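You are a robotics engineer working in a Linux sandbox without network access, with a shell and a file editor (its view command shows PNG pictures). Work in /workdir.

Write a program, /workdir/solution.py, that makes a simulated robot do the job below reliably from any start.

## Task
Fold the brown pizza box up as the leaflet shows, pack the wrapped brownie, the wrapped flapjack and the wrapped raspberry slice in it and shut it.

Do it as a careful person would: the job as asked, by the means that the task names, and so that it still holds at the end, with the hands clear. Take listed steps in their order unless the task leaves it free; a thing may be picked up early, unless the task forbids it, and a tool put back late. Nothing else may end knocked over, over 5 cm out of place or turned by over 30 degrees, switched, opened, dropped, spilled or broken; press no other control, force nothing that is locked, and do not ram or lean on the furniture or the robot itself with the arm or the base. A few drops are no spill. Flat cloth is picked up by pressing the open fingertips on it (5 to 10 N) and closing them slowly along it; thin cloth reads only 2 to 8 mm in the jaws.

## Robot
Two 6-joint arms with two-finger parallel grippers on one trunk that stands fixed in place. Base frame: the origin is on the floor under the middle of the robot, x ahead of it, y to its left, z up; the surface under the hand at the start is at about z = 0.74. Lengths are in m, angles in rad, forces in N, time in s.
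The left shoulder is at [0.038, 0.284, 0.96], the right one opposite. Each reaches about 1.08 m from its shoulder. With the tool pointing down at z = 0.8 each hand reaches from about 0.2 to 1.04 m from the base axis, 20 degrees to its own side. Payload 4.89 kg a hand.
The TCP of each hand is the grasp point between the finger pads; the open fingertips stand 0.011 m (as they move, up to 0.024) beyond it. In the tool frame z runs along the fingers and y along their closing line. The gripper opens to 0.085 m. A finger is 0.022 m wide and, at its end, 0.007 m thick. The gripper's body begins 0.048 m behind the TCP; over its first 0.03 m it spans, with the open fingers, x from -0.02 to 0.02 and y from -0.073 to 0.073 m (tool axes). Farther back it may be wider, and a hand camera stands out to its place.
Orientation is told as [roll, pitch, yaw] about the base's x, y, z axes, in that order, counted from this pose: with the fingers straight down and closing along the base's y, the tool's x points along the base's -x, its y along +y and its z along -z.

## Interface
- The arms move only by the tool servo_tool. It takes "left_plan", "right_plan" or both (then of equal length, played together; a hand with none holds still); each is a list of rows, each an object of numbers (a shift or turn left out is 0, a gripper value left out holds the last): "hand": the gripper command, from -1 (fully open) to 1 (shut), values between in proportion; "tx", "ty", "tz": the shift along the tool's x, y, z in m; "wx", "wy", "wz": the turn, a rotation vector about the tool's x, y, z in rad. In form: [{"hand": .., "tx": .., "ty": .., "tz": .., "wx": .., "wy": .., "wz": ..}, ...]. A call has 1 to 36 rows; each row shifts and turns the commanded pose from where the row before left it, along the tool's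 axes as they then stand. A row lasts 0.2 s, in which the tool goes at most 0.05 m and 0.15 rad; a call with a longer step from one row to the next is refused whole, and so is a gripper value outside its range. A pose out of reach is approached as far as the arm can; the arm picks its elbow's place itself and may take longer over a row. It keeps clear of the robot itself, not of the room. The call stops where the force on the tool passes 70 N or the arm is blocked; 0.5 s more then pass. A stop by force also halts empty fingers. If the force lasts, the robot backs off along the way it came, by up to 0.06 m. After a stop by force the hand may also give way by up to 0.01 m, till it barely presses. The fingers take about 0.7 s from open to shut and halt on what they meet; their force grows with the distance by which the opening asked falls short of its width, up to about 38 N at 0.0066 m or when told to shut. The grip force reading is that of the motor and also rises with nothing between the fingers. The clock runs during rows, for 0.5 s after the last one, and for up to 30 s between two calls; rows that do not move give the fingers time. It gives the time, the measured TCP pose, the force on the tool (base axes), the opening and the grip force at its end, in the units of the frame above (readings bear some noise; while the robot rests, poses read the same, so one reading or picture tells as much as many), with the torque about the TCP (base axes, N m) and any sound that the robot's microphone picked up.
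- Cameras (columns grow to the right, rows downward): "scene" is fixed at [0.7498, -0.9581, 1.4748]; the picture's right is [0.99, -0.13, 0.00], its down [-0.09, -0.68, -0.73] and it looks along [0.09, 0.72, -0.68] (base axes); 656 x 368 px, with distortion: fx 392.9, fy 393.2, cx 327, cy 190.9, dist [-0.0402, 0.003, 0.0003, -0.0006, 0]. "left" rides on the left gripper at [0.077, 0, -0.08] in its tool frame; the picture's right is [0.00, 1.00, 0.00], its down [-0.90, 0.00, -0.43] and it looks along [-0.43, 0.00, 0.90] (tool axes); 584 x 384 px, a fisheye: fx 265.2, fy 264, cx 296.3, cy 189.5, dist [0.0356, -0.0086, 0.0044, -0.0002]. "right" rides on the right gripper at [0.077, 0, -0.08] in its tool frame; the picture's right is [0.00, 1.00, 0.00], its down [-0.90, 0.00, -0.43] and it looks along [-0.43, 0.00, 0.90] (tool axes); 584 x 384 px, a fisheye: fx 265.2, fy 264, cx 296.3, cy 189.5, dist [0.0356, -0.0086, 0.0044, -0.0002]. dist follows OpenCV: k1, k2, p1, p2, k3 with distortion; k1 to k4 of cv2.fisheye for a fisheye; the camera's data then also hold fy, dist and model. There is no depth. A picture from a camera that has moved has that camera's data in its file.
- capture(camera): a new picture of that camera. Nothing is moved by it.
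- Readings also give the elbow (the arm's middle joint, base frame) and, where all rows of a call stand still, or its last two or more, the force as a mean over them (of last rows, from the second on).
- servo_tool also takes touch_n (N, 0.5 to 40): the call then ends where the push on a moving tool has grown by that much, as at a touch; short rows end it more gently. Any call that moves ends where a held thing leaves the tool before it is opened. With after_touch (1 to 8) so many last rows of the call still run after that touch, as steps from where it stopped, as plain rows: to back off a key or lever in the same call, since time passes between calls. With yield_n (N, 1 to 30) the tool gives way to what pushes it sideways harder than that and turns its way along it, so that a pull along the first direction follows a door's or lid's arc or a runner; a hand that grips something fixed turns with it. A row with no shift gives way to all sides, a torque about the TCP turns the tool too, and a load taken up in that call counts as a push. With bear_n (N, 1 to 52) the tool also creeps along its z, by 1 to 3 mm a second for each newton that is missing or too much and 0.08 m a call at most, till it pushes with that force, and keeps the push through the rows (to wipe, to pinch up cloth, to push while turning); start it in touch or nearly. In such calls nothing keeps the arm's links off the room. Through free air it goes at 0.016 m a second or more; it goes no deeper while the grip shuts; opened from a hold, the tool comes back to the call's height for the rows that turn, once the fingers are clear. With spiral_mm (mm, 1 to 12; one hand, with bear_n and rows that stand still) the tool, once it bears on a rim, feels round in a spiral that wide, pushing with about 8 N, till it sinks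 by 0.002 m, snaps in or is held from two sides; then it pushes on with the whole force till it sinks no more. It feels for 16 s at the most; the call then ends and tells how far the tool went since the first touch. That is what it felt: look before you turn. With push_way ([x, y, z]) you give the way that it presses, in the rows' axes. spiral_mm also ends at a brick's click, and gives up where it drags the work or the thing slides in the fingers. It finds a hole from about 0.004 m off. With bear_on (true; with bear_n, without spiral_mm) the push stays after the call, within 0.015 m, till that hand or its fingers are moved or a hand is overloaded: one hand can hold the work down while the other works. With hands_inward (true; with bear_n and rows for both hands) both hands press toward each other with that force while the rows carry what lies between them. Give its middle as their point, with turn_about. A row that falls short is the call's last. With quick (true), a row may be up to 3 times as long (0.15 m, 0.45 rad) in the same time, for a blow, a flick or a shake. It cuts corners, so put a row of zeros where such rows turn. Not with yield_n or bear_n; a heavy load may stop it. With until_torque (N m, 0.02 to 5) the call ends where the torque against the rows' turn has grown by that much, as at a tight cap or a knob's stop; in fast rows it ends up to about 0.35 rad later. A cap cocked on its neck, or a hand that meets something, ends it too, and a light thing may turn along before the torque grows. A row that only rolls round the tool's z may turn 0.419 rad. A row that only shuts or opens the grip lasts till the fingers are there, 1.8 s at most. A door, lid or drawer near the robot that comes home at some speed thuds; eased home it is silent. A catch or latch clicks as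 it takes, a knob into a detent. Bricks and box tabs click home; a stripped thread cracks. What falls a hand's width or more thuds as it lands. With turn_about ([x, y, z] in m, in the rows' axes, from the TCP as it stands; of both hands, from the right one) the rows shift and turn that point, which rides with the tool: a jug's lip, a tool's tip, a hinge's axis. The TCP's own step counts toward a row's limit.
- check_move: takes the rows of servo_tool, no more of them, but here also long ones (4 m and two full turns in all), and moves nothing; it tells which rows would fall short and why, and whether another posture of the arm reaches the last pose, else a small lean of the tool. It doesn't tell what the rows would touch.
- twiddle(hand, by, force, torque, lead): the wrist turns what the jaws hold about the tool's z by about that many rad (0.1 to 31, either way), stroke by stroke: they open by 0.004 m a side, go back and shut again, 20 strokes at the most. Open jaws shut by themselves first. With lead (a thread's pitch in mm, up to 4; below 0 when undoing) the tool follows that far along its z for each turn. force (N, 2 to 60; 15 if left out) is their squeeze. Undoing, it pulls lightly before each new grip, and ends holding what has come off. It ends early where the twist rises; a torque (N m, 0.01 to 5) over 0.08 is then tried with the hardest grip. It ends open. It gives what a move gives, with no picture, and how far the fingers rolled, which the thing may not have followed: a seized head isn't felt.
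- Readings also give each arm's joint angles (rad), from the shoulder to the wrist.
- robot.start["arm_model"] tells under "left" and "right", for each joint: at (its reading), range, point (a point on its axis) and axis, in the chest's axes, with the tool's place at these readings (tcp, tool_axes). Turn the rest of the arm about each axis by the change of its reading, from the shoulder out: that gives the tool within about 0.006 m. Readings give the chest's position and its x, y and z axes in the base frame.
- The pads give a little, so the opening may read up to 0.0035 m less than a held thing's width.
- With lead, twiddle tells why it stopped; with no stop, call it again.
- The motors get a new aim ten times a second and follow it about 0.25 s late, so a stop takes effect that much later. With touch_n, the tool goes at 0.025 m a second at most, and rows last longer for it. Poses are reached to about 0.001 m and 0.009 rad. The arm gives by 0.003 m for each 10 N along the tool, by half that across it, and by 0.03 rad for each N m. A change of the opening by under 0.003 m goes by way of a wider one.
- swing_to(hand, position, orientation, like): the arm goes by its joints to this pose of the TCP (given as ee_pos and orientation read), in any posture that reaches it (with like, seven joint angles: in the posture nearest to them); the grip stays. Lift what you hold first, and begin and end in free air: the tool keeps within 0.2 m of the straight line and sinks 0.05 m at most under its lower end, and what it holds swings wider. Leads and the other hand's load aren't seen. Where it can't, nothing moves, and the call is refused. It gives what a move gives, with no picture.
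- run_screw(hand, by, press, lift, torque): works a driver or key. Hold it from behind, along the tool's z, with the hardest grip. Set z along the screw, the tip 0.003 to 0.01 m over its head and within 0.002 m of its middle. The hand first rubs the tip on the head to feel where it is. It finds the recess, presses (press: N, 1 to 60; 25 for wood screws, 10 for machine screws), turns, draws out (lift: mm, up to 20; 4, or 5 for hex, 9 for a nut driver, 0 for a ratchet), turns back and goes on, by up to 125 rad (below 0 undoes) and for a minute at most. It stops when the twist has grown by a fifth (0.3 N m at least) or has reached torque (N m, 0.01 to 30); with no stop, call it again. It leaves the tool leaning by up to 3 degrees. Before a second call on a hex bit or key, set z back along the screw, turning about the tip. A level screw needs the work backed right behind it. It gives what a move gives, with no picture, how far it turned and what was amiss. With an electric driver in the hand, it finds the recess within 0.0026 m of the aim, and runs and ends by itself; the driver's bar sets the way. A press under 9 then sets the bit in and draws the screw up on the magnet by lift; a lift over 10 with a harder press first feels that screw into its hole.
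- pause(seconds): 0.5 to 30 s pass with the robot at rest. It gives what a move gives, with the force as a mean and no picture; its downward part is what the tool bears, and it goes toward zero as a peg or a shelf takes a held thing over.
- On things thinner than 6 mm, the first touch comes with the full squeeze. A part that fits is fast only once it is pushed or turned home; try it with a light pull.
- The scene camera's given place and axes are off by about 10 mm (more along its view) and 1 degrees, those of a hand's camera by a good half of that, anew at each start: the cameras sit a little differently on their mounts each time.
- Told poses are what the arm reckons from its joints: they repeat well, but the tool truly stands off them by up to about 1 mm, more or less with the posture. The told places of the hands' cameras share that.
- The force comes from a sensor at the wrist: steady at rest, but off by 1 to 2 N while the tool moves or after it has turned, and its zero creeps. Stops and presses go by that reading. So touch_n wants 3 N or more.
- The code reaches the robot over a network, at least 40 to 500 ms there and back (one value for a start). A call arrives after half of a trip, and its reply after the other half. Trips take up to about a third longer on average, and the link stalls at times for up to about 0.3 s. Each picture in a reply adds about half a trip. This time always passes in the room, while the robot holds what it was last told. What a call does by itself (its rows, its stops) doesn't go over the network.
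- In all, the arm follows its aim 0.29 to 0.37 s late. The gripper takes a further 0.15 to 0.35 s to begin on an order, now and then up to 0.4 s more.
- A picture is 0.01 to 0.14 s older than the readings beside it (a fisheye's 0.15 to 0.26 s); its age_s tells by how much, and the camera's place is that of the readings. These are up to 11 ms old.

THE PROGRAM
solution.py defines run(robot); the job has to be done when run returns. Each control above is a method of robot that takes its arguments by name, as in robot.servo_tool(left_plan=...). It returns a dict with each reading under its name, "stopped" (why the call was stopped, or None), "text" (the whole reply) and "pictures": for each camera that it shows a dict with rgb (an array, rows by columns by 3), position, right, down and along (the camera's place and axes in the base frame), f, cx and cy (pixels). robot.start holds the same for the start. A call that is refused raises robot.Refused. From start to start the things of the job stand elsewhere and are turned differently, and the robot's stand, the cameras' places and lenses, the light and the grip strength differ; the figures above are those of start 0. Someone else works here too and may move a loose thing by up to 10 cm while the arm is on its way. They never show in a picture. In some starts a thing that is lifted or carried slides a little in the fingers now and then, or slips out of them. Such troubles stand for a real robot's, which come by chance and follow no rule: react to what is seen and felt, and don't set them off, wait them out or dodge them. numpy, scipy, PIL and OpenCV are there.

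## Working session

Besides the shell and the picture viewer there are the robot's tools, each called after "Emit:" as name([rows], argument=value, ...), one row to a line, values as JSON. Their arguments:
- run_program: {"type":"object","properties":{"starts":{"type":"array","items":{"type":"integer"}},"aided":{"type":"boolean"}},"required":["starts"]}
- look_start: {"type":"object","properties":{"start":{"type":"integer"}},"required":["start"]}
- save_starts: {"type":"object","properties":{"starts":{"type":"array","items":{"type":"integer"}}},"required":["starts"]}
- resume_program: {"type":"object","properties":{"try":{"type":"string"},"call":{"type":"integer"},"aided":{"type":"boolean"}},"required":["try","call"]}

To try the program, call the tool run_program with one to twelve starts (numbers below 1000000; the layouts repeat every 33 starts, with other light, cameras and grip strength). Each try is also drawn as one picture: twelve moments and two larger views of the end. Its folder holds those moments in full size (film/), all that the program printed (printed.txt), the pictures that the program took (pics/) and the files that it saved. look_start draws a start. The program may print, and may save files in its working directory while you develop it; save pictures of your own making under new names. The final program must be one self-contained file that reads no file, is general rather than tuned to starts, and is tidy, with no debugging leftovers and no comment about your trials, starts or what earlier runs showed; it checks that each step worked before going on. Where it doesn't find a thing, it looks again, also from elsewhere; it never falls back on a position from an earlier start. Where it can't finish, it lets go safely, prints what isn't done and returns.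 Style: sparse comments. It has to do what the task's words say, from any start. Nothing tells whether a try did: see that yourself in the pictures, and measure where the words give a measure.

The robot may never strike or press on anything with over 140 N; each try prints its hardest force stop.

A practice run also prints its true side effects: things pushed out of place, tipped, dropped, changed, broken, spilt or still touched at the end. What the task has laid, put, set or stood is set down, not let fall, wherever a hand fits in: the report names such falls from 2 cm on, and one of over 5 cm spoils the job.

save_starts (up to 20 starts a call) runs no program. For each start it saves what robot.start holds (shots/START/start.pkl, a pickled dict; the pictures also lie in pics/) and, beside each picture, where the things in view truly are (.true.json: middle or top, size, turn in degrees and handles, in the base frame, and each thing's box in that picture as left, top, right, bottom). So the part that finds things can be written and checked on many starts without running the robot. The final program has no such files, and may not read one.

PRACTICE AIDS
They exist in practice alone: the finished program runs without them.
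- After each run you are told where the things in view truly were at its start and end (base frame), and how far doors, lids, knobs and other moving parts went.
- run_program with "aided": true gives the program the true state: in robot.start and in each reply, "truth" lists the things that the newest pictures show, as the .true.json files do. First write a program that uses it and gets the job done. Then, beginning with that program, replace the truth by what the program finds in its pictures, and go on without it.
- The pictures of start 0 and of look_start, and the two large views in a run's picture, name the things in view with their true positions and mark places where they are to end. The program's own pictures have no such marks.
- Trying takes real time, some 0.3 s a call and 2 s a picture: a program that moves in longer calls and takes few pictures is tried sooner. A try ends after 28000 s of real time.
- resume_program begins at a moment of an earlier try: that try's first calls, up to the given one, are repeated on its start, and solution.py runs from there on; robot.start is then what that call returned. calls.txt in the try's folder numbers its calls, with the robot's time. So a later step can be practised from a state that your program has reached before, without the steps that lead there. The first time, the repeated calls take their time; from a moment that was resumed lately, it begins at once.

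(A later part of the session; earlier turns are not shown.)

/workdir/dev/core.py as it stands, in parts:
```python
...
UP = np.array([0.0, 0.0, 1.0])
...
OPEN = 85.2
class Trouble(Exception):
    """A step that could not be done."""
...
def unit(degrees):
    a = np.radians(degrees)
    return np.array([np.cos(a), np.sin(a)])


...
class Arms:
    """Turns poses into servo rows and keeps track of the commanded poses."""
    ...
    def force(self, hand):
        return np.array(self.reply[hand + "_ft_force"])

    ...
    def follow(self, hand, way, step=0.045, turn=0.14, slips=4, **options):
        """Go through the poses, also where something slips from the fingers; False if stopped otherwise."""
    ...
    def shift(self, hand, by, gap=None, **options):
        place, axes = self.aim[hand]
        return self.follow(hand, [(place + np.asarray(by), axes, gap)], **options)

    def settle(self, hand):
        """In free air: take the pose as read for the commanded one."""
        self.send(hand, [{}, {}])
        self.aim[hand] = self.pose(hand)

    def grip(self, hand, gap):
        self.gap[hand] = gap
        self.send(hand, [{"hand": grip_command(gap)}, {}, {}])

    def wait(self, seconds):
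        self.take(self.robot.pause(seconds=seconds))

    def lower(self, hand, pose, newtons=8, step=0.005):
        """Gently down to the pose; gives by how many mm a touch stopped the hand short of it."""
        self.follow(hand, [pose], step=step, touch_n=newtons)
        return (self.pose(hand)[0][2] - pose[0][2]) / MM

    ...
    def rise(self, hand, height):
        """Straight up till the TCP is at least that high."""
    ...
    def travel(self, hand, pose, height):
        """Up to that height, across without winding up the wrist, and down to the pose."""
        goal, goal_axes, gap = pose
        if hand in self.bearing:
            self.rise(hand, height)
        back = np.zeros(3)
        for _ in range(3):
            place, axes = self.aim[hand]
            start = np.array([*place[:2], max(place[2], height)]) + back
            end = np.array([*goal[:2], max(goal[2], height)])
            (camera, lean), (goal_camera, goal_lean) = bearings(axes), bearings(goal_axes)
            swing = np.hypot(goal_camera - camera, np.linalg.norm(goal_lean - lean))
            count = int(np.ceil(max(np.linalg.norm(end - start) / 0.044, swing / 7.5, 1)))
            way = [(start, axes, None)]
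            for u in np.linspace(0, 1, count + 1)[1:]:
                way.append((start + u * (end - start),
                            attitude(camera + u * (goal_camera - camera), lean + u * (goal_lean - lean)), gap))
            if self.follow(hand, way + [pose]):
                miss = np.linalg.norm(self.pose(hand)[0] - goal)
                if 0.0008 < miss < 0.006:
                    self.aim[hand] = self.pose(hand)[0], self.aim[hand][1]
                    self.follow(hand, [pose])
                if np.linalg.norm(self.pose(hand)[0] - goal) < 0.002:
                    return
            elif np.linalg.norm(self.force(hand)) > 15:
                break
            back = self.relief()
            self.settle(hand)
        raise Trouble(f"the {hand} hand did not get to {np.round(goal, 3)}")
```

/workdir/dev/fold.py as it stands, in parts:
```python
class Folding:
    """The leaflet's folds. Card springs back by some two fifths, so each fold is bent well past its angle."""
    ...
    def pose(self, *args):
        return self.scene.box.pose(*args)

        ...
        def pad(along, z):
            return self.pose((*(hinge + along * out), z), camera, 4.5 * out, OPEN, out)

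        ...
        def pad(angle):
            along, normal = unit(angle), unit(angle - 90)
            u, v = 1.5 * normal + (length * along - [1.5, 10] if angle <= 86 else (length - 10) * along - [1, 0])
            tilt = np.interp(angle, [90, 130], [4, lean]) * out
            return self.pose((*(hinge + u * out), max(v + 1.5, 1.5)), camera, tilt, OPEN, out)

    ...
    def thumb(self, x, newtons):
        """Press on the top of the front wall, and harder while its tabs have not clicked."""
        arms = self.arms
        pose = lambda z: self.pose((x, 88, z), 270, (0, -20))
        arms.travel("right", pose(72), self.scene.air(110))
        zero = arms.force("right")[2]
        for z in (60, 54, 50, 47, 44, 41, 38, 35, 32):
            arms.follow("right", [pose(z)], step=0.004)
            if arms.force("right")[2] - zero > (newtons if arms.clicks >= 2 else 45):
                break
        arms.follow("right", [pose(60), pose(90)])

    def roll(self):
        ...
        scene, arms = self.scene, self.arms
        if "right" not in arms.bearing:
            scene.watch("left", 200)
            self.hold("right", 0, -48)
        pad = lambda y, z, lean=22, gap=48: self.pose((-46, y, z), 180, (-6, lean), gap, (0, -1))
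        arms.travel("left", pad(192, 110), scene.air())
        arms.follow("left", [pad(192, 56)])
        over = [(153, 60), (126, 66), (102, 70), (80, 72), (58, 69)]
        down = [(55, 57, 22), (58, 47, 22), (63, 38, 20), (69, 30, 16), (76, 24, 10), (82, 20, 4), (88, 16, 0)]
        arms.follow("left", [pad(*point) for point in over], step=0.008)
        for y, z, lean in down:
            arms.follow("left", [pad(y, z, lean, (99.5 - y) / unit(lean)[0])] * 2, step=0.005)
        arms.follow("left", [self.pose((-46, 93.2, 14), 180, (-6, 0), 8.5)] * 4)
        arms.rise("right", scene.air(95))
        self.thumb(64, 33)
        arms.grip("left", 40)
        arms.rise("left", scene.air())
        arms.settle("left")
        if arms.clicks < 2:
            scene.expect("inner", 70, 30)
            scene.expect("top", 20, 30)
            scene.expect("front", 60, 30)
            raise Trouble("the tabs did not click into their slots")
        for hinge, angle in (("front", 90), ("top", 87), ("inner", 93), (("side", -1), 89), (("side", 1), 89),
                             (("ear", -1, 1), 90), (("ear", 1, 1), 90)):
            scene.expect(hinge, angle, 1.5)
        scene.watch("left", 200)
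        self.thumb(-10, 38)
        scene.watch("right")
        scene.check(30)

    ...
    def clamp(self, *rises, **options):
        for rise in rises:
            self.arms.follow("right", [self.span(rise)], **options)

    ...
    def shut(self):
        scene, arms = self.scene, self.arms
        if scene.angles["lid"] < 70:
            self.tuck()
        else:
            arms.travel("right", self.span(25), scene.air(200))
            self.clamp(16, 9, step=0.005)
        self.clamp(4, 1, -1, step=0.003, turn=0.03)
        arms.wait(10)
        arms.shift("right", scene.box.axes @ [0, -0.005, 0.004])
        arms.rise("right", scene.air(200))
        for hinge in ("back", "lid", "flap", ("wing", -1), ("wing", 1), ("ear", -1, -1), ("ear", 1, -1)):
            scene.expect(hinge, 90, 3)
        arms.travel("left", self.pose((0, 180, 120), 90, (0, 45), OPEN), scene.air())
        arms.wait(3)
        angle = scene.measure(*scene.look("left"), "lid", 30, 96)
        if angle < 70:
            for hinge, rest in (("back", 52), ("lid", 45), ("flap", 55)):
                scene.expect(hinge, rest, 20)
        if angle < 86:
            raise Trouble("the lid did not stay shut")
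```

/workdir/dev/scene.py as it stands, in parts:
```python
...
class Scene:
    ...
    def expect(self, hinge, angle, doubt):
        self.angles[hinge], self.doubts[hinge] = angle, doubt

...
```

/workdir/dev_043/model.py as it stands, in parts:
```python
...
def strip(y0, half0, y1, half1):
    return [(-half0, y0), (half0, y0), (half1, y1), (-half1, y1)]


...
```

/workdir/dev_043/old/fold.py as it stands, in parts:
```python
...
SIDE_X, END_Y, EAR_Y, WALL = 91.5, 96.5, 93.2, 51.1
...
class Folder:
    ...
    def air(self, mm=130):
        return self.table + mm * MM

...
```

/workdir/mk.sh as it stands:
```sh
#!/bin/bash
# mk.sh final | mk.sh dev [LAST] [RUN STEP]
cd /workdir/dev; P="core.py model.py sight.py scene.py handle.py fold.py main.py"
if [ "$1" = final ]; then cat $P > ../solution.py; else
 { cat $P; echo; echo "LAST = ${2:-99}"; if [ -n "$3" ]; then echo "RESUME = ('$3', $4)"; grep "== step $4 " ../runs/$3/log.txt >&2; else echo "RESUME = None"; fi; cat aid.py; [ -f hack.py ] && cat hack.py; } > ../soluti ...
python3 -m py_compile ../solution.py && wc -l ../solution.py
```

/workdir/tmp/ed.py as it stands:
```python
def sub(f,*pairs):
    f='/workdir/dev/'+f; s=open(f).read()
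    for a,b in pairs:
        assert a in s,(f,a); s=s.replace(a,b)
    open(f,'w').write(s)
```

```bash
cd /workdir && cat > tmp/e1.py <<'EOF'
from ed import sub
sub('fold.py',
('''        for y, z, lean in down:
            arms.follow("left", [pad(y, z, lean, (99.5 - y) / unit(lean)[0])] * 2, step=0.005)
        arms.follow("left", [self.pose((-46, 93.2, 14), 180, (-6, 0), 8.5)] * 4)
        arms.rise("right", scene.air(95))
        self.thumb(64, 33)
        arms.grip("left", 40)
        arms.rise("left", scene.air())
        arms.settle("left")
        if arms.clicks < 2:
            scene.expect("inner", 70, 30)
            scene.expect("top", 20, 30)
            scene.expect("front", 60, 30)
            raise Trouble("the tabs did not click into their slots")
''','''        for pose in down:
            arms.follow("left", [pose] * 2, step=0.005)
        arms.follow("left", [self.pose((-46, 93.2, 14), 180, (-6, 0), 4)] * 4)
        arms.rise("right", scene.air(95))
        arms.shift("left", -0.005 * UP)
        self.thumb(64, 33)
        if arms.clicks < 2:
            arms.follow("left", [*down[-2::-1], pad(58, 69), pad(58, 110, gap=OPEN)], step=0.005)
            for hinge, rest in (("front", 52), ("top", 38), ("inner", 74)):
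                scene.expect(hinge, rest, 20)
            raise Trouble("the tabs did not click into their slots")
        arms.grip("left", 40)
        arms.rise("left", scene.air())
        arms.settle("left")
'''),
('''        down = [(55, 57, 22), (58, 47, 22), (63, 38, 20), (69, 30, 16), (76, 24, 10), (82, 20, 4), (88, 16, 0)]
''','''        down = [pad(y, z, lean, (99.5 - y) / unit(lean)[0]) for y, z, lean in [
            (55, 57, 22), (58, 47, 22), (63, 38, 20), (69, 30, 16), (76, 24, 10), (82, 20, 4), (88, 16, 0)]]
'''),
('''for z in (60, 54, 50, 47, 44, 41, 38, 35, 32):''','''for z in (60, 54, *range(50, 25, -3)):'''))
EOF
cd tmp && python3 e1.py && cd .. && cat > dev/hack.py <<'EOF'
FINE = ('WT', 'IW', 'FW')
_thumb = Folding.thumb
N = [0]
def thumb2(self, x, newtons):
    N[0] += 1
    if N[0] > 1: _thumb(self, x, newtons)
Folding.thumb = thumb2
EOF
./mk.sh dev 10 049_start523 9
```

```text
1503 ../solution.py== step 9 lock the inner wall () call 257 real 749
```

Emit:
resume_program(try="049_start523", call=257, aided=true)

```text
start 523: the program ran to its end; ended at 745 s after 120 calls; force stops 0; side effects: none; picture: runs/052_start523/film.png
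truly, at the start (base frame, m): brown pizza box middle [0.805, -0.194, 0.741], turned -163.0 degrees; wrapped brownie middle [0.945, 0.203, 0.751], turned 29.0 degrees; brown pizza box inside top [0.806, -0.196, 0.743], turned -163.0 degrees; wrapped flapjack middle [0.763, 0.089, 0.751], turned -91.0 degrees; wrapped raspberry slice middle [0.974, 0.069, 0.751], turned 172.0 degrees; brown pizza box right side middle [0.694, -0.229, 0.741], turned to 0.0 degrees (shut 90.0, open 0.0); brown pizza box right front ear middle [0.657, -0.112, 0.741], turned to -0.0 degrees (shut 90.0, open 0.0); brown pizza box right back ear middle [0.73, -0.345, 0.741], turned to 0.0 degrees (shut 90.0, open 0.0); brown pizza box front wall middle [0.769, -0.077, 0.741], turned to -0.0 degrees (shut 90.0, open 0.0); brown pizza box back wall middle [0.842, -0.311, 0.741], turned to -0.0 degrees (shut 90.0, open 0.0); brown pizza box wall top middle [0.76, -0.05, 0.741], turned to -0.0 degrees (shut 90.0, open 0.0); brown pizza box inner wall middle [0.752, -0.023, 0.741], turned to 0.0 degrees (shut 90.0, open 0.0); brown pizza box right lid wing middle [0.776, -0.458, 0.741], turned to 0.0 degrees (shut 90.0, open 0.0); brown pizza box left side middle [0.917, -0.159, 0.741], turned to 0.0 degrees (shut 90.0, open 0.0); brown pizza box lid middle [0.877, -0.422, 0.741], turned to 0.0 degrees (shut 90.0, open 0.0); brown pizza box left front ear middle [0.88, -0.042, 0.741], turned to -0.0 degrees (shut 90.0, open 0.0)
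truly, at the end (base frame, m): brown pizza box middle [0.74, -0.078, 0.742], turned -179.0 degrees; wrapped brownie middle [0.945, 0.203, 0.751], turned 29.0 degrees; brown pizza box inside top [0.74, -0.079, 0.743], turned -179.0 degrees; wrapped flapjack middle [0.681, 0.312, 0.751], turned 90.0 degrees; wrapped raspberry slice middle [0.974, 0.069, 0.751], turned 172.0 degrees; brown pizza box right lid wing middle [0.637, -0.322, 0.742], turned to 0.1 degrees (shut 90.0, open 0.0); brown pizza box right back ear middle [0.678, -0.171, 0.767], turned to 91.5 degrees (shut 90.0, open 0.0); brown pizza box lid middle [0.744, -0.317, 0.741], turned to 0.1 degrees (shut 90.0, open 0.0); brown pizza box lid flap middle [0.746, -0.429, 0.742], turned to 0.1 degrees (shut 90.0, open 0.0); brown pizza box back wall middle [0.742, -0.2, 0.742], turned to -0.1 degrees (shut 90.0, open 0.0); brown pizza box right side middle [0.648, -0.079, 0.767], turned to 89.8 degrees (shut 90.0, open 0.0); brown pizza box left back ear middle [0.804, -0.17, 0.767], turned to 90.0 degrees (shut 90.0, open 0.0)
truly, parts that move: brown pizza box right side turns from 90 (shut) to 0 (open) degrees: 0 at the start, 0 to 89.8 on the way, 89.8 at the end; brown pizza box right front ear turns from 90 (shut) to 0 (open) degrees: -0 at the start, -0 to 92 on the way, 89.6 at the end; brown pizza box right back ear turns from 90 (shut) to 0 (open) degrees: 0 at the start, 0 to 91.9 on the way, 91.5 at the end; brown pizza box front wall turns from 90 (shut) to 0 (open) degrees: -0 at the start, -0 to 90.6 on the way, 89.5 at the end; brown pizza box back wall turns from 90 (shut) to 0 (open) degrees: -0 at the start, -0.8 to 0.5 on the way, -0.1 at the end; brown pizza box wall top turns from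 90 (shut) to 0 (open) degrees: -0 at the start, -0 to 95 on the way, 93.3 at the end; brown pizza box inner wall turns from 90 (shut) to 0 (open) degrees: 0 at the start, 0 to 128.5 on the way, 85.9 at the end; brown pizza box right lid wing turns from 90 (shut) to 0 (open) degrees: 0 at the start, 0 to 0.1 on the way, 0.1 at the end
Could not lock the inner wall yet: the tabs did not click into their slots.
Not done: fold the wings up, fold the flap up, pack the brownie, pack the flapjack, pack the raspberry slice, raise the lid, bend the lid over, shut the lid.
```

```bash
cd /workdir; cut -c1-160 runs/052_start523/log.txt | grep -vE "overlook|^   bar|look p" | sed -n 10,70p
```

```text
#267 554s roll L(-46.2,88.6,20.6) F(1,-8,2) w20 WT=35.5 IW=126.6 FW=90.5
#268 556s roll L(-46.2,92.0,18.1) F(1,-7,4) w13 IW=123.4 WT=51.6 FW=90.6 RS=88 LS=88
#269 557s roll L(-46.1,92.1,16.5) F(-0,-6,6) w9 IW=120.7 WT=58.7 FW=90.5
#270 559s roll.rise.shift R(-2.0,-47.4,62.8) F(-0,-0,-0) w85 box=(750,-79,742)3/t0 IW=119.9 WT=59.5
#271 560s roll.rise.settle R(-1.8,-47.3,62.9) F(-0,-0,0) w85 IW=119.7 WT=59.7
#272 561s roll.shift L(-45.1,92.9,15.1) F(-2,-2,16) w9 IW=119.4 WT=60.1
#273 566s roll L(-44.9,99.0,94.0) F(-1,-0,-0) w85 box=(751,-94,742)3/t0 IW=73.8 WT=32.2 RFE=88 FW=52.1 RS=86 LS=85 LFE=86
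!! Could not lock the inner wall yet: the tabs did not click into their slots.
#274 568s let_go.rise.shift L(-45.0,99.2,189.8) F(-0,0,-1) w85
#275 569s let_go.settle L(-45.0,99.2,189.6) F(-1,-0,-1) w85
#276 571s let_go.rise.shift R(-1.7,-47.3,189.6) F(0,0,0) w85
#277 572s let_go.settle R(-1.7,-47.2,189.6) F(-0,0,-0) w85
   fit n2 (750.9,-93.0)2.9 q0.94 s0.24 err [-0.1  1. ] -0.1
#288 590s park.go.travel L(-104.8,499.0,248.8) F(1,-1,-0) w85
#289 590s park.go.travel L(-106.4,499.1,248.9) F(1,-1,-0) w85
#290 593s park.go.travel R(-146.6,-300.4,248.6) F(2,3,-0) w85
#291 596s arrange.slide.travel R(-22.1,-330.1,109.8) F(-0,0,0) w0
#292 600s arrange.slide.travel L(-2.5,43.9,110.1) F(1,-9,1) w0
#293 601s arrange.slide.travel L(0.1,43.8,110.1) F(0,-10,0) w0
   fit n2 (752.2,-90.9)2.4 q0.89 s0.41 err [1.2 3.1] -0.6
#297 605s arrange.slide R(-21.8,-330.7,25.1) F(-1,0,1) w0
#298 607s arrange.slide.lower R(-21.5,-330.9,5.1) F(0,-0,1) w0 box=(751,-94,741)3/t0 IW=73.7 stop 6 (right hand): the force on the tool changed by as much as wa
#299 608s arrange.slide L(-0.2,43.7,25.6) F(1,-9,1) w0 box=(751,-94,742)3/t0 FW=52.0
#300 610s arrange.slide.lower L(-0.5,43.8,5.7) F(0,-1,1) w0 box=(751,-94,741)3/t0 stop 6 (left hand): the force on the tool changed by as much as was asked; 
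#301 618s arrange.slide.together L(-17.2,75.4,19.2) F(1,-1,-0) w0 R(-58.4,-297.7,19.9) F(0,-0,-0) w0 box=(737,-72,742)0/t0 IW=73.3 FW=45.4 WT=31.8
#302 619s slide.rise.shift R(-59.2,-297.8,86.8) F(-0,-1,-0) w0
#303 621s slide.rise.settle R(-59.2,-297.7,86.9) F(0,-1,-0) w0
#304 622s slide.rise.shift L(-17.6,75.9,87.1) F(1,-1,0) w0
#305 623s slide.rise.settle L(-18.3,75.8,87.7) F(0,-1,0) w0
   fit n2 (736.1,-70.6)0.2 q0.93 s0.23 err [-0.9  1.4] 0.2
#314 641s roll.watch.travel L(0.7,199.9,190.0) F(1,-1,1) w85
#315 645s roll.hold.travel R(-0.5,-47.3,69.0) F(0,-0,1) w85
#316 646s roll.hold.travel R(-0.1,-48.4,69.1) F(0,-0,0) w85
   fit n2 (735.3,-70.7)-0.4 q0.87 s0.38 err [-1.7  1.3] -0.4
#320 649s roll.hold R(-0.5,-48.1,68.7) F(0,-0,0) w85
#321 653s roll.hold.lower R(-0.8,-47.4,6.5) F(-0,0,1) w85
#322 655s roll.hold.bear R(0.2,-47.3,5.1) F(-9,1,44) w86 box=(737,-72,741)0/t0
#323 660s roll.travel L(-45.0,214.6,101.8) F(-2,9,-2) w47 IW=73.2
#324 661s roll.travel L(-45.4,213.9,100.4) F(-1,9,-1) w47
#325 662s roll L(-45.2,213.9,46.1) F(-1,9,-1) w47
#326 667s roll L(-44.0,82.3,63.5) F(-2,11,5) w49 IW=75.2 WT=38.4 FW=71.0 LS=87 LFE=108
#327 669s roll L(-43.5,78.9,49.5) F(1,11,4) w52 RFE=89 WT=37.9 IW=72.8 FW=84.2 LS=85 LFE=92
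#328 671s roll L(-43.4,80.2,40.7) F(1,11,4) w49 RFE=90 WT=36.6 IW=79.2 FW=87.7
#329 673s roll L(-43.8,82.2,33.8) F(0,10,4) w45 WT=40.1 IW=92.2 FW=89.4 LFE=91
#330 674s roll L(-43.9,85.4,30.4) F(-2,9,8) w41 RFE=91 WT=41.9 IW=103.5 FW=90.1
#331 676s roll L(-43.5,88.4,28.0) F(-0,9,10) w39 WT=47.7 IW=108.7 FW=90.5 RS=87 LS=86
#332 677s roll L(-43.5,91.4,26.3) F(1,10,10) w40 WT=52.8 IW=111.0 LS=87
#333 678s roll L(-43.0,94.4,21.6) F(2,9,7) w39 RFE=90 WT=57.5 IW=115.5 RS=88 LS=88 LFE=90
#334 680s roll L(-42.9,94.3,18.5) F(2,13,6) w39 IW=117.3 WT=57.0
#335 681s roll.rise.shift R(-0.6,-48.2,63.5) F(-0,-0,-1) w85 box=(737,-73,741)0/t0 IW=119.0 WT=56.3
#336 683s roll.rise.settle R(-0.8,-48.1,63.6) F(-0,0,-1) w85 IW=119.1 WT=56.2
#337 684s roll.shift L(-43.1,93.4,13.9) F(1,10,8) w40 IW=120.2 WT=55.5
#338 686s thumb2.thumb.travel R(64.6,87.7,72.4) F(0,-0,0) w0 box=(737,-74,741)0/t0 IW=119.9 WT=56.8
#339 688s roll.thumb2.thumb R(64.2,87.8,60.2) F(-0,-0,0) w0 IW=119.8 WT=57.0
#340 689s roll.thumb2.thumb R(64.7,88.0,56.1) F(-1,-1,4) w0 WT=57.1
#341 691s roll.thumb2.thumb R(64.7,88.1,55.8) F(-3,-1,11) w0 IW=119.4 WT=57.8
#342 692s roll.thumb2.thumb R(64.7,88.1,55.6) F(-4,-2,15) w0 IW=118.9 WT=58.6
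#343 693s roll.thumb2.thumb R(64.7,88.0,55.2) F(-6,-3,20) w0 FW=90.3 IW=116.2 WT=61.8
#344 694s roll.thumb2.thumb R(64.7,87.3,53.4) F(-7,-4,23) w0 box=(737,-74,742)0/t0 FW=90.1 IW=98.7 WT=80.7 LS=89 RS=89 heard: click, click
#345 695s roll.thumb2.thumb R(64.8,87.3,53.4) F(-6,-5,27) w0 box=(737,-74,742)1/t0 WT=81.0
#346 696s roll.thumb2.thumb R(65.6,87.7,53.4) F(-1,-2,5) w0 box=(738,-73,742)1/t0 FW=89.6 IW=97.6 WT=82.1 stop 1 (left hand): the held thing left the tool;  one
```

```bash
cd /workdir; for r in runs/04[79]*; do echo -n "$r: "; grep -E "watch.travel|go.travel" $r/log.txt | python3 -c "
import sys,re
n=0;t=0;ex=''
for l in sys.stdin:
    m=re.search(r' F\((.*?)\)',l)
    f=max(abs(int(x)) for x in m[1].split(','));t+=1
    if f>5: n+=1; ex=ex or l[:110].strip()
print(n,t,ex)"; done; cut -c1-160 runs/052_start523/log.txt | tail -22 | head -12
```

```text
runs/047_start108: 0 96 
runs/047_start142: 0 102 
runs/047_start176: 1 81 #31 63s survey.go.travel L(-11.0,154.3,149.4) F(-1,-3,-7) w85
runs/047_start211: 0 84 
runs/047_start246: 0 80 
runs/047_start281: 0 86 
runs/047_start317: 13 90 #13 25s survey.go.travel R(7.5,-33.6,149.1) F(4,-6,-0) w85
runs/047_start351: 1 87 #31 67s survey.go.travel L(-80.2,140.1,148.7) F(-0,3,-6) w85
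runs/047_start37: 5 110 #19 32s survey.go.travel R(-22.7,-107.3,178.8) F(-1,-2,-6) w85
runs/047_start387: 0 83 
runs/047_start421: 9 87 #31 59s survey.go.travel L(-47.8,192.5,149.5) F(-6,2,-1) w85
runs/047_start71: 36 109 #15 25s survey.go.travel R(2.1,-34.1,148.8) F(5,-7,0) w85
runs/049_start500: 5 69 #80 172s overlook.go.travel R(-34.4,-214.2,279.1) F(0,1,-6) w85
runs/049_start503: 0 123 
runs/049_start521: 0 89 
runs/049_start522: 15 73 #29 50s survey.go.travel L(-98.0,134.8,198.8) F(-1,-1,7) w85
runs/049_start523: 26 99 #28 51s survey.go.travel L(53.1,149.2,199.0) F(-2,-10,1) w85
runs/049_start524: 0 81 
runs/049_start525: 0 82 
runs/049_start526: 9 96 #20 34s survey.go.travel R(-12.8,-114.0,179.4) F(1,-1,6) w85
#359 719s roll.thumb2.thumb R(-9.7,88.4,54.8) F(-2,-1,11) w0
#360 720s roll.thumb2.thumb R(-9.7,88.4,54.6) F(-4,-1,17) w0
#361 721s roll.thumb2.thumb R(-9.3,88.4,54.2) F(-6,-2,22) w0 box=(740,-78,741)1/t0 WT=92.3
#362 722s roll.thumb2.thumb R(-9.2,88.5,54.0) F(-7,-2,28) w0 box=(740,-78,742)1/t0 WT=93.9 IW=86.5
#363 723s roll.thumb2.thumb R(-9.1,88.6,53.9) F(-8,-2,32) w0 WT=94.4 IW=86.1
#364 724s roll.thumb2.thumb R(-9.0,88.8,53.9) F(-9,-3,38) w0 WT=95.0 IW=85.5 BW=-1
#365 725s roll.thumb2.thumb R(-9.0,88.9,53.8) F(-11,-4,44) w0 IW=85.4
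#366 727s roll.thumb2.thumb R(-9.0,88.1,89.6) F(0,0,-0) w0 WT=93.3 IW=85.9 BW=0
#367 729s roll.watch.travel R(0.3,-163.9,190.4) F(-1,0,-1) w85
#368 730s roll.watch.travel R(0.2,-165.3,189.1) F(-1,1,-0) w85
#370 731s roll.check.look p370_l
#371 731s roll.check.look p371_r
```

```bash
cd /workdir && grep -E "travel (L|R)" runs/047_start71/log.txt | cut -c1-100 | head -50; echo; grep -E "travel L" runs/049_start523/log.txt | cut -c1-100 | head -30
```

```text
#1 2s overlook.go.travel R(701.5,-279.9,1017.9) F(0,0,0) w85
#2 3s overlook.go.travel R(701.1,-279.9,1019.6) F(-0,0,0) w85
#5 6s overlook.go.travel L(700.9,180.4,1018.8) F(0,1,-1) w85
#8 12s survey.feel_table.travel R(-0.1,0.6,21.1) F(0,0,1) w0
#9 13s survey.feel_table.travel R(-0.0,-1.1,19.8) F(-0,0,0) w0
#13 20s park.go.travel L(-34.9,496.5,247.6) F(0,-0,0) w85
#14 21s park.go.travel L(-34.1,495.9,248.6) F(0,-0,-0) w85
#15 25s survey.go.travel R(2.1,-34.1,148.8) F(5,-7,0) w85
#18 30s survey.go.travel R(-9.2,-82.1,209.1) F(0,0,0) w85
#19 30s survey.go.travel R(-9.5,-83.1,209.0) F(0,0,-0) w85
#22 35s survey.go.travel R(-16.4,-112.2,178.5) F(-4,7,-0) w85
#25 40s park.go.travel R(-220.9,-282.6,248.1) F(1,0,-0) w85
#26 40s park.go.travel R(-220.2,-281.5,249.0) F(0,-0,-0) w85
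#27 43s survey.go.travel L(35.9,151.0,180.3) F(-0,0,0) w85
#28 44s survey.go.travel L(35.9,150.8,179.3) F(0,0,0) w85
#31 49s survey.go.travel L(37.0,152.9,198.6) F(-0,-1,3) w85
#34 53s survey.go.travel L(36.3,151.2,148.3) F(1,-1,5) w85
#37 60s overlook.go.travel L(-6.7,264.7,278.4) F(-0,-1,-0) w85
#38 61s overlook.go.travel L(-7.8,264.9,278.4) F(-0,-1,-0) w85
#41 65s park.go.travel R(-219.1,-281.5,249.0) F(-0,-0,0) w85
#42 68s clear.pick.travel L(-51.2,309.7,84.2) F(-0,0,-2) w63
#43 69s clear.pick.travel L(-49.5,310.0,85.4) F(-0,0,-2) w63
#46 72s clear.pick.travel L(-50.2,309.1,34.1) F(-0,0,-2) w63
#47 73s clear.pick.travel L(-50.3,310.6,34.2) F(-0,0,-2) w63
#50 82s put_aside.carry.travel L(-15.6,554.5,47.2) F(1,-2,5) w40 brow=(627,462,788)-89/t1
#51 83s put_aside.carry.travel L(-15.4,554.5,47.9) F(1,-1,5) w40 brow=(627,461,788)-89/t1
#56 91s overlook.go.travel R(-113.8,-182.3,279.3) F(-0,-1,0) w85
#57 92s overlook.go.travel R(-113.0,-182.8,279.1) F(0,-0,0) w85
#60 97s overlook.go.travel L(-7.4,265.7,279.6) F(-0,2,-3) w85
#61 98s overlook.go.travel L(-6.9,264.2,278.2) F(-0,1,-3) w85
#64 101s park.go.travel L(-36.2,497.6,248.2) F(0,1,-4) w85
#65 103s park.go.travel R(-218.8,-281.5,248.2) F(-0,-0,-0) w85
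#66 104s park.go.travel R(-219.6,-281.0,248.7) F(-0,-0,-0) w85
#67 108s arrange.slide.travel R(-21.9,-196.6,111.2) F(-4,6,-0) w0
#68 108s arrange.slide.travel R(-22.7,-197.4,109.7) F(-4,6,-1) w0
#69 112s arrange.slide.travel L(1.6,21.7,109.8) F(-1,1,0) w0
#70 113s arrange.slide.travel L(0.3,21.5,110.0) F(-0,1,-0) w0
#83 136s overlook.go.travel L(-32.9,244.9,279.3) F(-0,0,-4) w85
#86 141s overlook.go.travel R(-34.4,-214.7,278.7) F(6,-5,0) w85
#89 145s park.go.travel L(-48.0,479.9,248.7) F(-1,0,-4) w85
#90 146s park.go.travel L(-48.4,479.2,248.8) F(-1,0,-4) w85
#91 147s park.go.travel R(-166.4,-311.3,249.5) F(5,-6,0) w85
#92 148s park.go.travel R(-164.5,-312.1,248.4) F(5,-6,0) w85
#93 152s arrange.slide.travel R(-21.7,-198.7,109.4) F(0,0,0) w0
#94 153s arrange.slide.travel R(-21.7,-198.8,109.3) F(0,-0,0) w0
#95 156s arrange.slide.travel L(-1.2,21.7,110.1) F(1,-0,-1) w0
#96 157s arrange.slide.travel L(0.5,22.1,110.0) F(-0,0,0) w0
#109 180s overlook.go.travel L(-33.4,245.0,278.3) F(0,1,-4) w85
#112 185s overlook.go.travel R(-34.0,-214.7,279.3) F(6,-5,0) w85
#115 188s park.go.travel L(-50.8,478.2,248.7) F(0,1,-4) w85

#4 6s overlook.go.travel L(701.6,180.6,1018.5) F(0,0,-1) w85
#11 19s park.go.travel L(5.5,623.8,248.5) F(-0,-0,-0) w85
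#12 20s park.go.travel L(5.7,622.9,248.1) F(-0,0,-0) w85
#25 46s survey.go.travel L(52.4,147.8,179.6) F(0,0,-1) w85
#28 51s survey.go.travel L(53.1,149.2,199.0) F(-2,-10,1) w85
#29 52s survey.go.travel L(52.8,150.0,199.1) F(-2,-9,1) w85
#32 57s survey.go.travel L(52.3,148.4,149.5) F(-3,-13,1) w85
#35 65s overlook.go.travel L(10.7,388.0,278.7) F(0,-1,-0) w85
#39 73s clear.pick.travel L(42.2,282.1,84.6) F(2,9,-2) w63
#42 77s clear.pick.travel L(44.6,283.1,33.5) F(2,9,-2) w63
#45 87s put_aside.carry.travel L(30.9,517.7,47.0) F(-4,-19,2) w40 flap=(682,311,788)90/t0
#46 88s put_aside.carry.travel L(30.3,519.2,48.6) F(-3,-19,2) w40 flap=(681,312,790)90/t0
#51 100s overlook.go.travel L(10.5,388.7,278.8) F(2,10,-2) w85
#57 108s park.go.travel L(-2.0,623.0,248.2) F(1,10,-2) w85
#58 109s park.go.travel L(-0.5,622.8,248.6) F(1,10,-2) w85
#62 120s arrange.slide.travel L(22.9,175.6,110.7) F(-0,1,-0) w0
#63 121s arrange.slide.travel L(22.9,176.2,111.0) F(0,1,-0) w0
#76 146s overlook.go.travel L(-24.7,304.7,278.1) F(-0,9,-2) w85
#77 147s overlook.go.travel L(-24.9,304.6,279.6) F(0,9,-1) w85
#84 159s park.go.travel L(-55.6,554.1,249.5) F(1,9,-1) w85
#85 160s park.go.travel L(-54.7,554.6,248.5) F(0,9,-1) w85
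#90 172s arrange.slide.travel L(23.0,176.5,110.2) F(-0,0,-1) w0
#91 172s arrange.slide.travel L(22.1,175.3,110.3) F(-1,-0,-1) w0
#104 198s overlook.go.travel L(-32.2,245.2,279.0) F(-0,9,-1) w85
#105 199s overlook.go.travel L(-33.8,245.5,279.0) F(-0,9,-1) w85
#113 216s side.hold.travel L(38.2,49.7,68.9) F(1,0,-0) w85
#114 217s side.hold.travel L(40.6,50.2,69.0) F(0,-0,0) w85
#136 266s side.watch.travel L(0.0,165.1,189.7) F(0,-0,1) w85
#143 276s side.hold.travel L(-9.9,50.1,68.3) F(-0,-0,1) w85
#164 325s side.watch.travel L(-0.3,165.3,190.1) F(0,-0,1) w85
```

```bash
cd /workdir && awk '/^== step 18/,0' runs/049_start524/log.txt | cut -c1-170 | tail -32; for r in runs/04[79]*; do echo -n "${r##*/} "; grep -E "shut" $r/log.txt | grep -oE "(LID|BW)=[0-9]+" | tail -5 | tr '\n' ' '; grep "angle lid" $r/log.txt; done
```

```text
#520 990s shut.tuck.shift L(1.8,142.3,93.9) F(-0,0,-0) w85
#521 991s shut.tuck.settle L(2.1,142.4,93.7) F(0,0,-0) w85 flap=(744,-12,754)-180/t0
#522 993s shut.tuck.travel L(0.6,140.9,76.7) F(-1,0,2) w85
#523 994s shut.tuck.travel L(-0.7,141.0,75.3) F(-0,-0,1) w85
#524 995s shut.tuck.clamp R(1.7,-62.6,58.6) F(1,-2,0) w85 box=(744,-6,741)0/t0 brow=(742,48,754)-180/t0 rasp=(745,-62,754)0/t0 LID=68
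#525 996s shut.tuck L(-0.7,118.8,75.1) F(-1,0,0) w85
#526 998s shut.tuck L(-0.6,110.8,66.7) F(-1,1,-0) w85 FLAP=66 LID=67
#527 999s shut.tuck L(-0.6,101.6,60.3) F(-1,2,0) w85 FLAP=82
#528 1000s shut.tuck L(-0.4,93.7,58.0) F(-0,1,0) w85 FLAP=93
#529 1002s shut.tuck.clamp R(1.7,-61.8,60.1) F(1,-4,7) w86 FLAP=97 LID=69
#530 1003s shut.tuck.clamp R(2.2,-60.1,57.5) F(-1,-3,5) w87 box=(745,-6,741)0/t0 FLAP=102 LID=73
#531 1004s shut.tuck.clamp R(1.8,-59.7,54.3) F(-1,-5,4) w87 BW=89 LID=78
#532 1006s shut.tuck L(-0.2,115.0,64.2) F(-1,1,0) w85 box=(745,-4,741)0/t0 brow=(743,50,754)180/t0 flap=(744,-9,754)180/t0 rasp=(745,-60,754)0/t0 FLAP=95 LID=79 stop 2 (r
#533 1007s shut.tuck L(-0.5,139.2,86.2) F(-1,-1,0) w85 box=(745,-3,741)0/t0 brow=(743,51,754)180/t0 rasp=(745,-59,754)0/t0 BW=87 LID=82 FLAP=91 RBE=90
#534 1008s shut.clamp R(1.7,-58.1,50.5) F(-0,-2,1) w85 LID=86 LBE=89
#535 1009s shut.clamp R(1.8,-57.4,48.7) F(-0,-3,1) w85 BW=88 LID=89 FLAP=90 LBE=90
#536 1010s shut.clamp R(2.2,-57.4,47.1) F(-0,-2,1) w85 BW=87 LID=91 LBE=89 RBE=89 FLAP=88
#538 1022s shut.shift R(2.1,-62.3,51.0) F(0,-2,0) w85
#539 1024s shut.rise.shift R(1.6,-63.0,190.3) F(0,-2,-0) w85
#540 1026s shut.travel L(-0.1,178.9,119.0) F(1,-0,-1) w85
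#541 1027s shut.travel L(0.1,179.3,120.0) F(0,-0,-1) w85
#544 1032s shut.look p544_l
   angle lid 90.0 true 91.2
!! The box is folded, packed and shut.
#545 1033s let_go.rise.shift L(-0.4,179.1,192.1) F(1,-0,-1) w85
#546 1035s let_go.settle L(-0.4,179.0,191.9) F(2,0,-1) w85
#547 1036s let_go.settle R(1.7,-63.1,190.3) F(0,-1,0) w85
#548 1039s go.travel R(-240.6,-357.6,271.2) F(0,-2,0) w85
#549 1040s go.travel R(-240.6,-357.6,269.0) F(0,-2,0) w85
#550 1044s go.travel L(-248.6,363.2,269.1) F(0,1,1) w85
#551 1045s go.travel L(-248.5,363.1,269.1) F(0,1,1) w85
END {'box': '(745,-3,741)0/t0', 'brow': '(743,51,754)180/t0', 'flap': '(744,-9,754)180/t0', 'rasp': '(745,-59,754)0/t0', 'RS': '89', 'RBE': '89', 'BW': '87', 'RFE': '90',
047_start108 LID=86 LID=88 LID=89 BW=88 LID=91    angle lid 90.0 true 91.4
047_start142 LID=88 BW=87 LID=91 BW=88 LID=93    angle lid 90.0 true 93.0
047_start176 LID=88 LID=90 LID=91 BW=88 LID=93    angle lid 90.0 true 93.1
047_start211 LID=84 LID=87 LID=90 BW=88 LID=93    angle lid 90.0 true 92.9
047_start246 LID=84 LID=87 LID=90 BW=88 LID=93    angle lid 90.0 true 92.7
047_start281 LID=86 LID=88 LID=91 BW=89 LID=92    angle lid 90.0 true 91.9
047_start317 LID=85 LID=88 LID=90 BW=88 LID=92    angle lid 90.0 true 92.5
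047_start351 LID=84 LID=87 LID=90 BW=88 LID=92    angle lid 90.0 true 92.5
047_start37 LID=90 BW=89 LID=91 BW=88 LID=93    angle lid 90.0 true 92.7
047_start387 LID=84 LID=88 LID=90 BW=88 LID=93    angle lid 90.0 true 92.9
047_start421 LID=87 LID=89 LID=90 BW=88 LID=92    angle lid 90.0 true 92.5
047_start71 049_start500 LID=84 LID=88 LID=90 BW=88 LID=93    angle lid 90.0 true 92.6
049_start503 LID=88 LID=90 LID=91 BW=88 LID=93    angle lid 90.0 true 92.6
049_start521 LID=86 BW=88 LID=91 LID=92 LID=93    angle lid 90.0 true 92.9
049_start522 LID=85 LID=88 LID=90 BW=88 LID=93    angle lid 90.0 true 92.6
049_start523 LID=88 LID=91 BW=89 BW=88 LID=93    angle lid 90.0 true 93.1
049_start524 LID=86 BW=88 LID=89 BW=87 LID=91    angle lid 90.0 true 91.2
049_start525 LID=84 LID=87 LID=90 BW=88 LID=92    angle lid 90.0 true 92.3
049_start526 LID=84 LID=87 LID=90 BW=88 LID=92    angle lid 90.0 true 92.5
```

View /workdir/runs/049_start524/film.png

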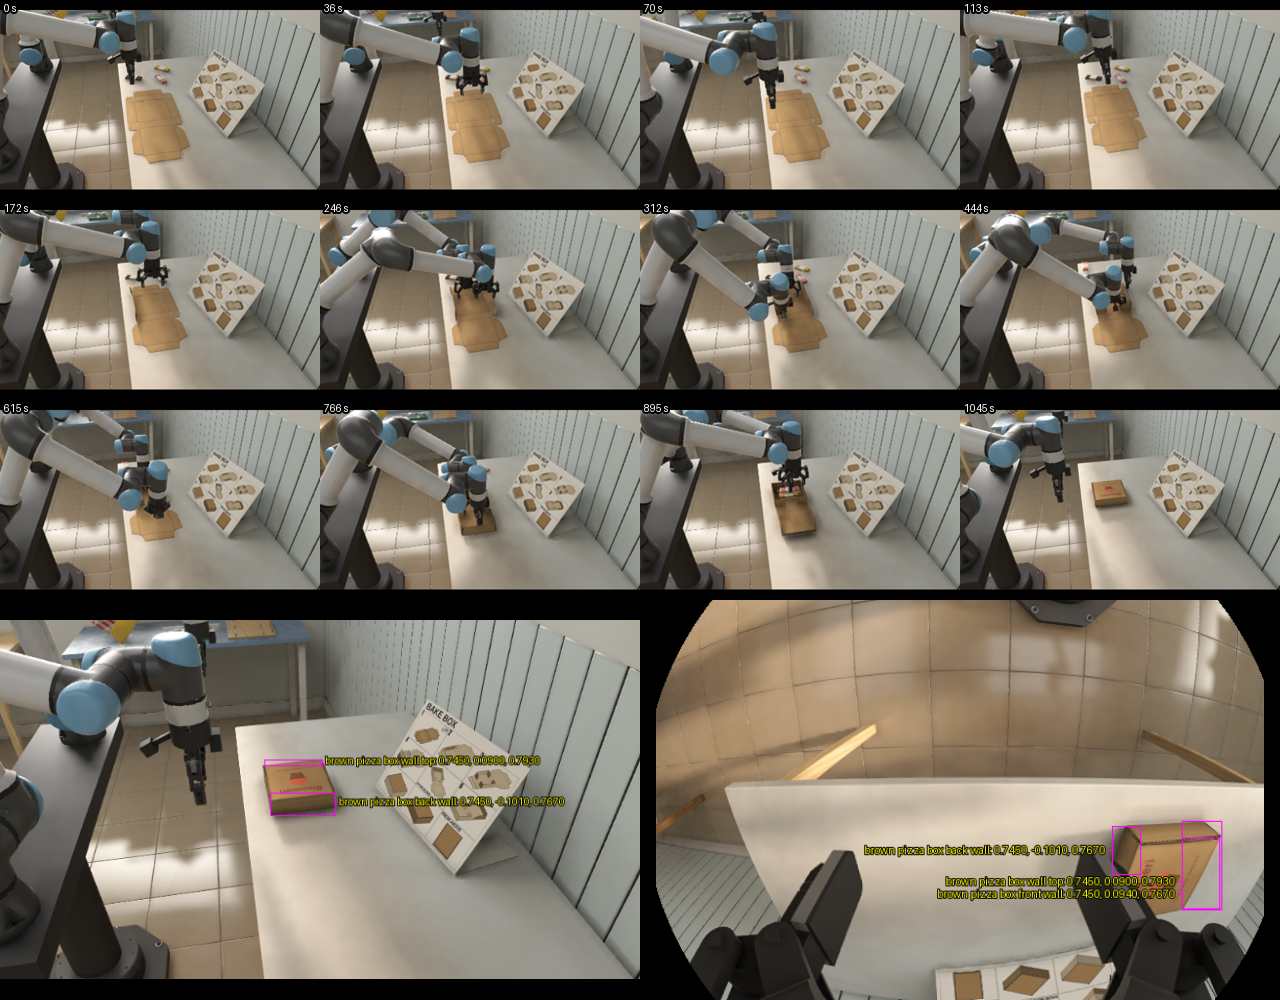

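```bash
cd /workdir && cat > tmp/e1.py <<'EOF'
from ed import sub
sub('fold.py',
('''        self.clamp(4, 1, -1, step=0.003, turn=0.03)
        arms.wait(10)
''','''        self.clamp(4, 1, -1, step=0.003, turn=0.03)
        pat = lambda z: self.pose((0, 66, WALL + z), 90, (0, 12), OPEN)
        arms.travel("left", pat(30), scene.air(90))
        arms.lower("left", pat(5), 10)
        arms.wait(10)
'''))
sub('core.py',("np.linalg.norm(self.force(hand)) > 15","np.linalg.norm(self.force(hand)) > 25"))
EOF
cd tmp && python3 e1.py && cd .. && cat > dev/hack.py <<'EOF'
FINE = ('LID', 'BW')
_follow = Arms.follow
N = [0]
def follow2(self, hand, way, *a, **k):
    if hand == 'left' and k.get('step') == 0.005 and inspect.stack()[1].function == 'tuck':
        N[0] += 1
        if N[0] in (2, 3, 4): return True
    return _follow(self, hand, way, *a, **k)
Arms.follow = follow2
EOF
./mk.sh dev 99 049_start524 18
```

```text
1508 ../solution.py== step 18 shut the lid () call 509 real 1499
```

Emit:
resume_program(try="049_start524", call=509, aided=true)

```text
start 524: the program ran to its end; ended at 1392 s after 249 calls; force stops 3, the hardest at 94 N; side effects: none; picture: runs/053_start524/film.png
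truly, at the start (base frame, m): brown pizza box middle [0.74, -0.139, 0.741], turned 179.0 degrees; wrapped brownie middle [0.676, 0.226, 0.751], turned 152.0 degrees; brown pizza box inside top [0.74, -0.141, 0.743], turned 179.0 degrees; wrapped flapjack middle [0.891, 0.317, 0.751], turned 137.0 degrees; wrapped raspberry slice middle [0.852, 0.176, 0.751], turned -73.0 degrees; brown pizza box right side middle [0.623, -0.138, 0.741], turned to 0.0 degrees (shut 90.0, open 0.0); brown pizza box right back ear middle [0.621, -0.259, 0.741], turned to 0.0 degrees (shut 90.0, open 0.0); brown pizza box back wall middle [0.738, -0.262, 0.741], turned to -0.0 degrees (shut 90.0, open 0.0); brown pizza box right front ear middle [0.625, -0.015, 0.741], turned to -0.0 degrees (shut 90.0, open 0.0); brown pizza box right lid wing middle [0.629, -0.38, 0.741], turned to 0.0 degrees (shut 90.0, open 0.0); brown pizza box front wall middle [0.742, -0.017, 0.741], turned to -0.0 degrees (shut 90.0, open 0.0); brown pizza box lid middle [0.736, -0.379, 0.741], turned to 0.0 degrees (shut 90.0, open 0.0); brown pizza box left side middle [0.857, -0.141, 0.741], turned to 0.0 degrees (shut 90.0, open 0.0); brown pizza box left back ear middle [0.855, -0.263, 0.741], turned to 0.0 degrees (shut 90.0, open 0.0); brown pizza box wall top middle [0.742, 0.012, 0.741], turned to -0.0 degrees (shut 90.0, open 0.0); brown pizza box inner wall middle [0.743, 0.04, 0.741], turned to 0.0 degrees (shut 90.0, open 0.0)
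truly, at the end (base frame, m): brown pizza box middle [0.787, 0.449, 0.741], turned 153.0 degrees; wrapped brownie middle [0.806, 0.494, 0.754], turned 153.0 degrees; brown pizza box inside top [0.786, 0.448, 0.743], turned 153.0 degrees; wrapped flapjack middle [0.782, 0.439, 0.754], turned 153.0 degrees; wrapped raspberry slice middle [0.764, 0.402, 0.754], turned -26.0 degrees; brown pizza box right lid wing middle [0.666, 0.408, 0.869], turned to 82.1 degrees (shut 90.0, open 0.0); brown pizza box lid flap middle [0.751, 0.378, 0.975], turned to 30.9 degrees (shut 90.0, open 0.0); brown pizza box lid middle [0.737, 0.349, 0.87], turned to 52.3 degrees (shut 90.0, open 0.0); brown pizza box right back ear middle [0.689, 0.396, 0.768], turned to 92.5 degrees (shut 90.0, open 0.0); brown pizza box back wall middle [0.736, 0.348, 0.761], turned to 48.9 degrees (shut 90.0, open 0.0); brown pizza box right side middle [0.705, 0.491, 0.767], turned to 88.7 degrees (shut 90.0, open 0.0); brown pizza box left lid wing middle [0.826, 0.327, 0.869], turned to 82.1 degrees (shut 90.0, open 0.0); brown pizza box left back ear middle [0.802, 0.338, 0.768], turned to 90.0 degrees (shut 90.0, open 0.0); brown pizza box wall top middle [0.829, 0.533, 0.793], turned to 82.8 degrees (shut 90.0, open 0.0); brown pizza box inner wall middle [0.828, 0.529, 0.768], turned to 96.3 degrees (shut 90.0, open 0.0); brown pizza box left side middle [0.869, 0.408, 0.767], turned to 88.7 degrees (shut 90.0, open 0.0)
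truly, parts that move: brown pizza box right side turns from 90 (shut) to 0 (open) degrees: 0 at the start, 0 to 143 on the way, 88.7 at the end; brown pizza box right back ear turns from 90 (shut) to 0 (open) degrees: 0 at the start, -19.1 to 157.4 on the way, 92.5 at the end; brown pizza box back wall turns from 90 (shut) to 0 (open) degrees: -0 at the start, -1.2 to 90.5 on the way, 48.9 at the end; brown pizza box right front ear turns from 90 (shut) to 0 (open) degrees: -0 at the start, -19.1 to 154.4 on the way, 89.9 at the end; brown pizza box right lid wing turns from 90 (shut) to 0 (open) degrees: 0 at the start, 0 to 155.8 on the way, 82.1 at the end; brown pizza box front wall turns from 90 (shut) to 0 (open) degrees: -0 at the start, -0.1 to 90.5 on the way, 89.5 at the end; brown pizza box lid turns from 90 (shut) to 0 (open) degrees: 0 at the start, -2.2 to 89.3 on the way, 52.3 at the end; brown pizza box left side turns from 90 (shut) to 0 (open) degrees: 0 at the start, 0 to 140.8 on the way, 88.7 at the end
Could not shut the lid yet: the lid did not stay shut.
Could not shut the lid yet: the lid did not stay shut.
Could not shut the lid yet: the lid did not stay shut.
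Could not shut the lid yet: the lid did not stay shut.
Could not shut the lid yet: the left hand did not get to [0.761 0.447 0.827].
Not done: shut the lid.
```

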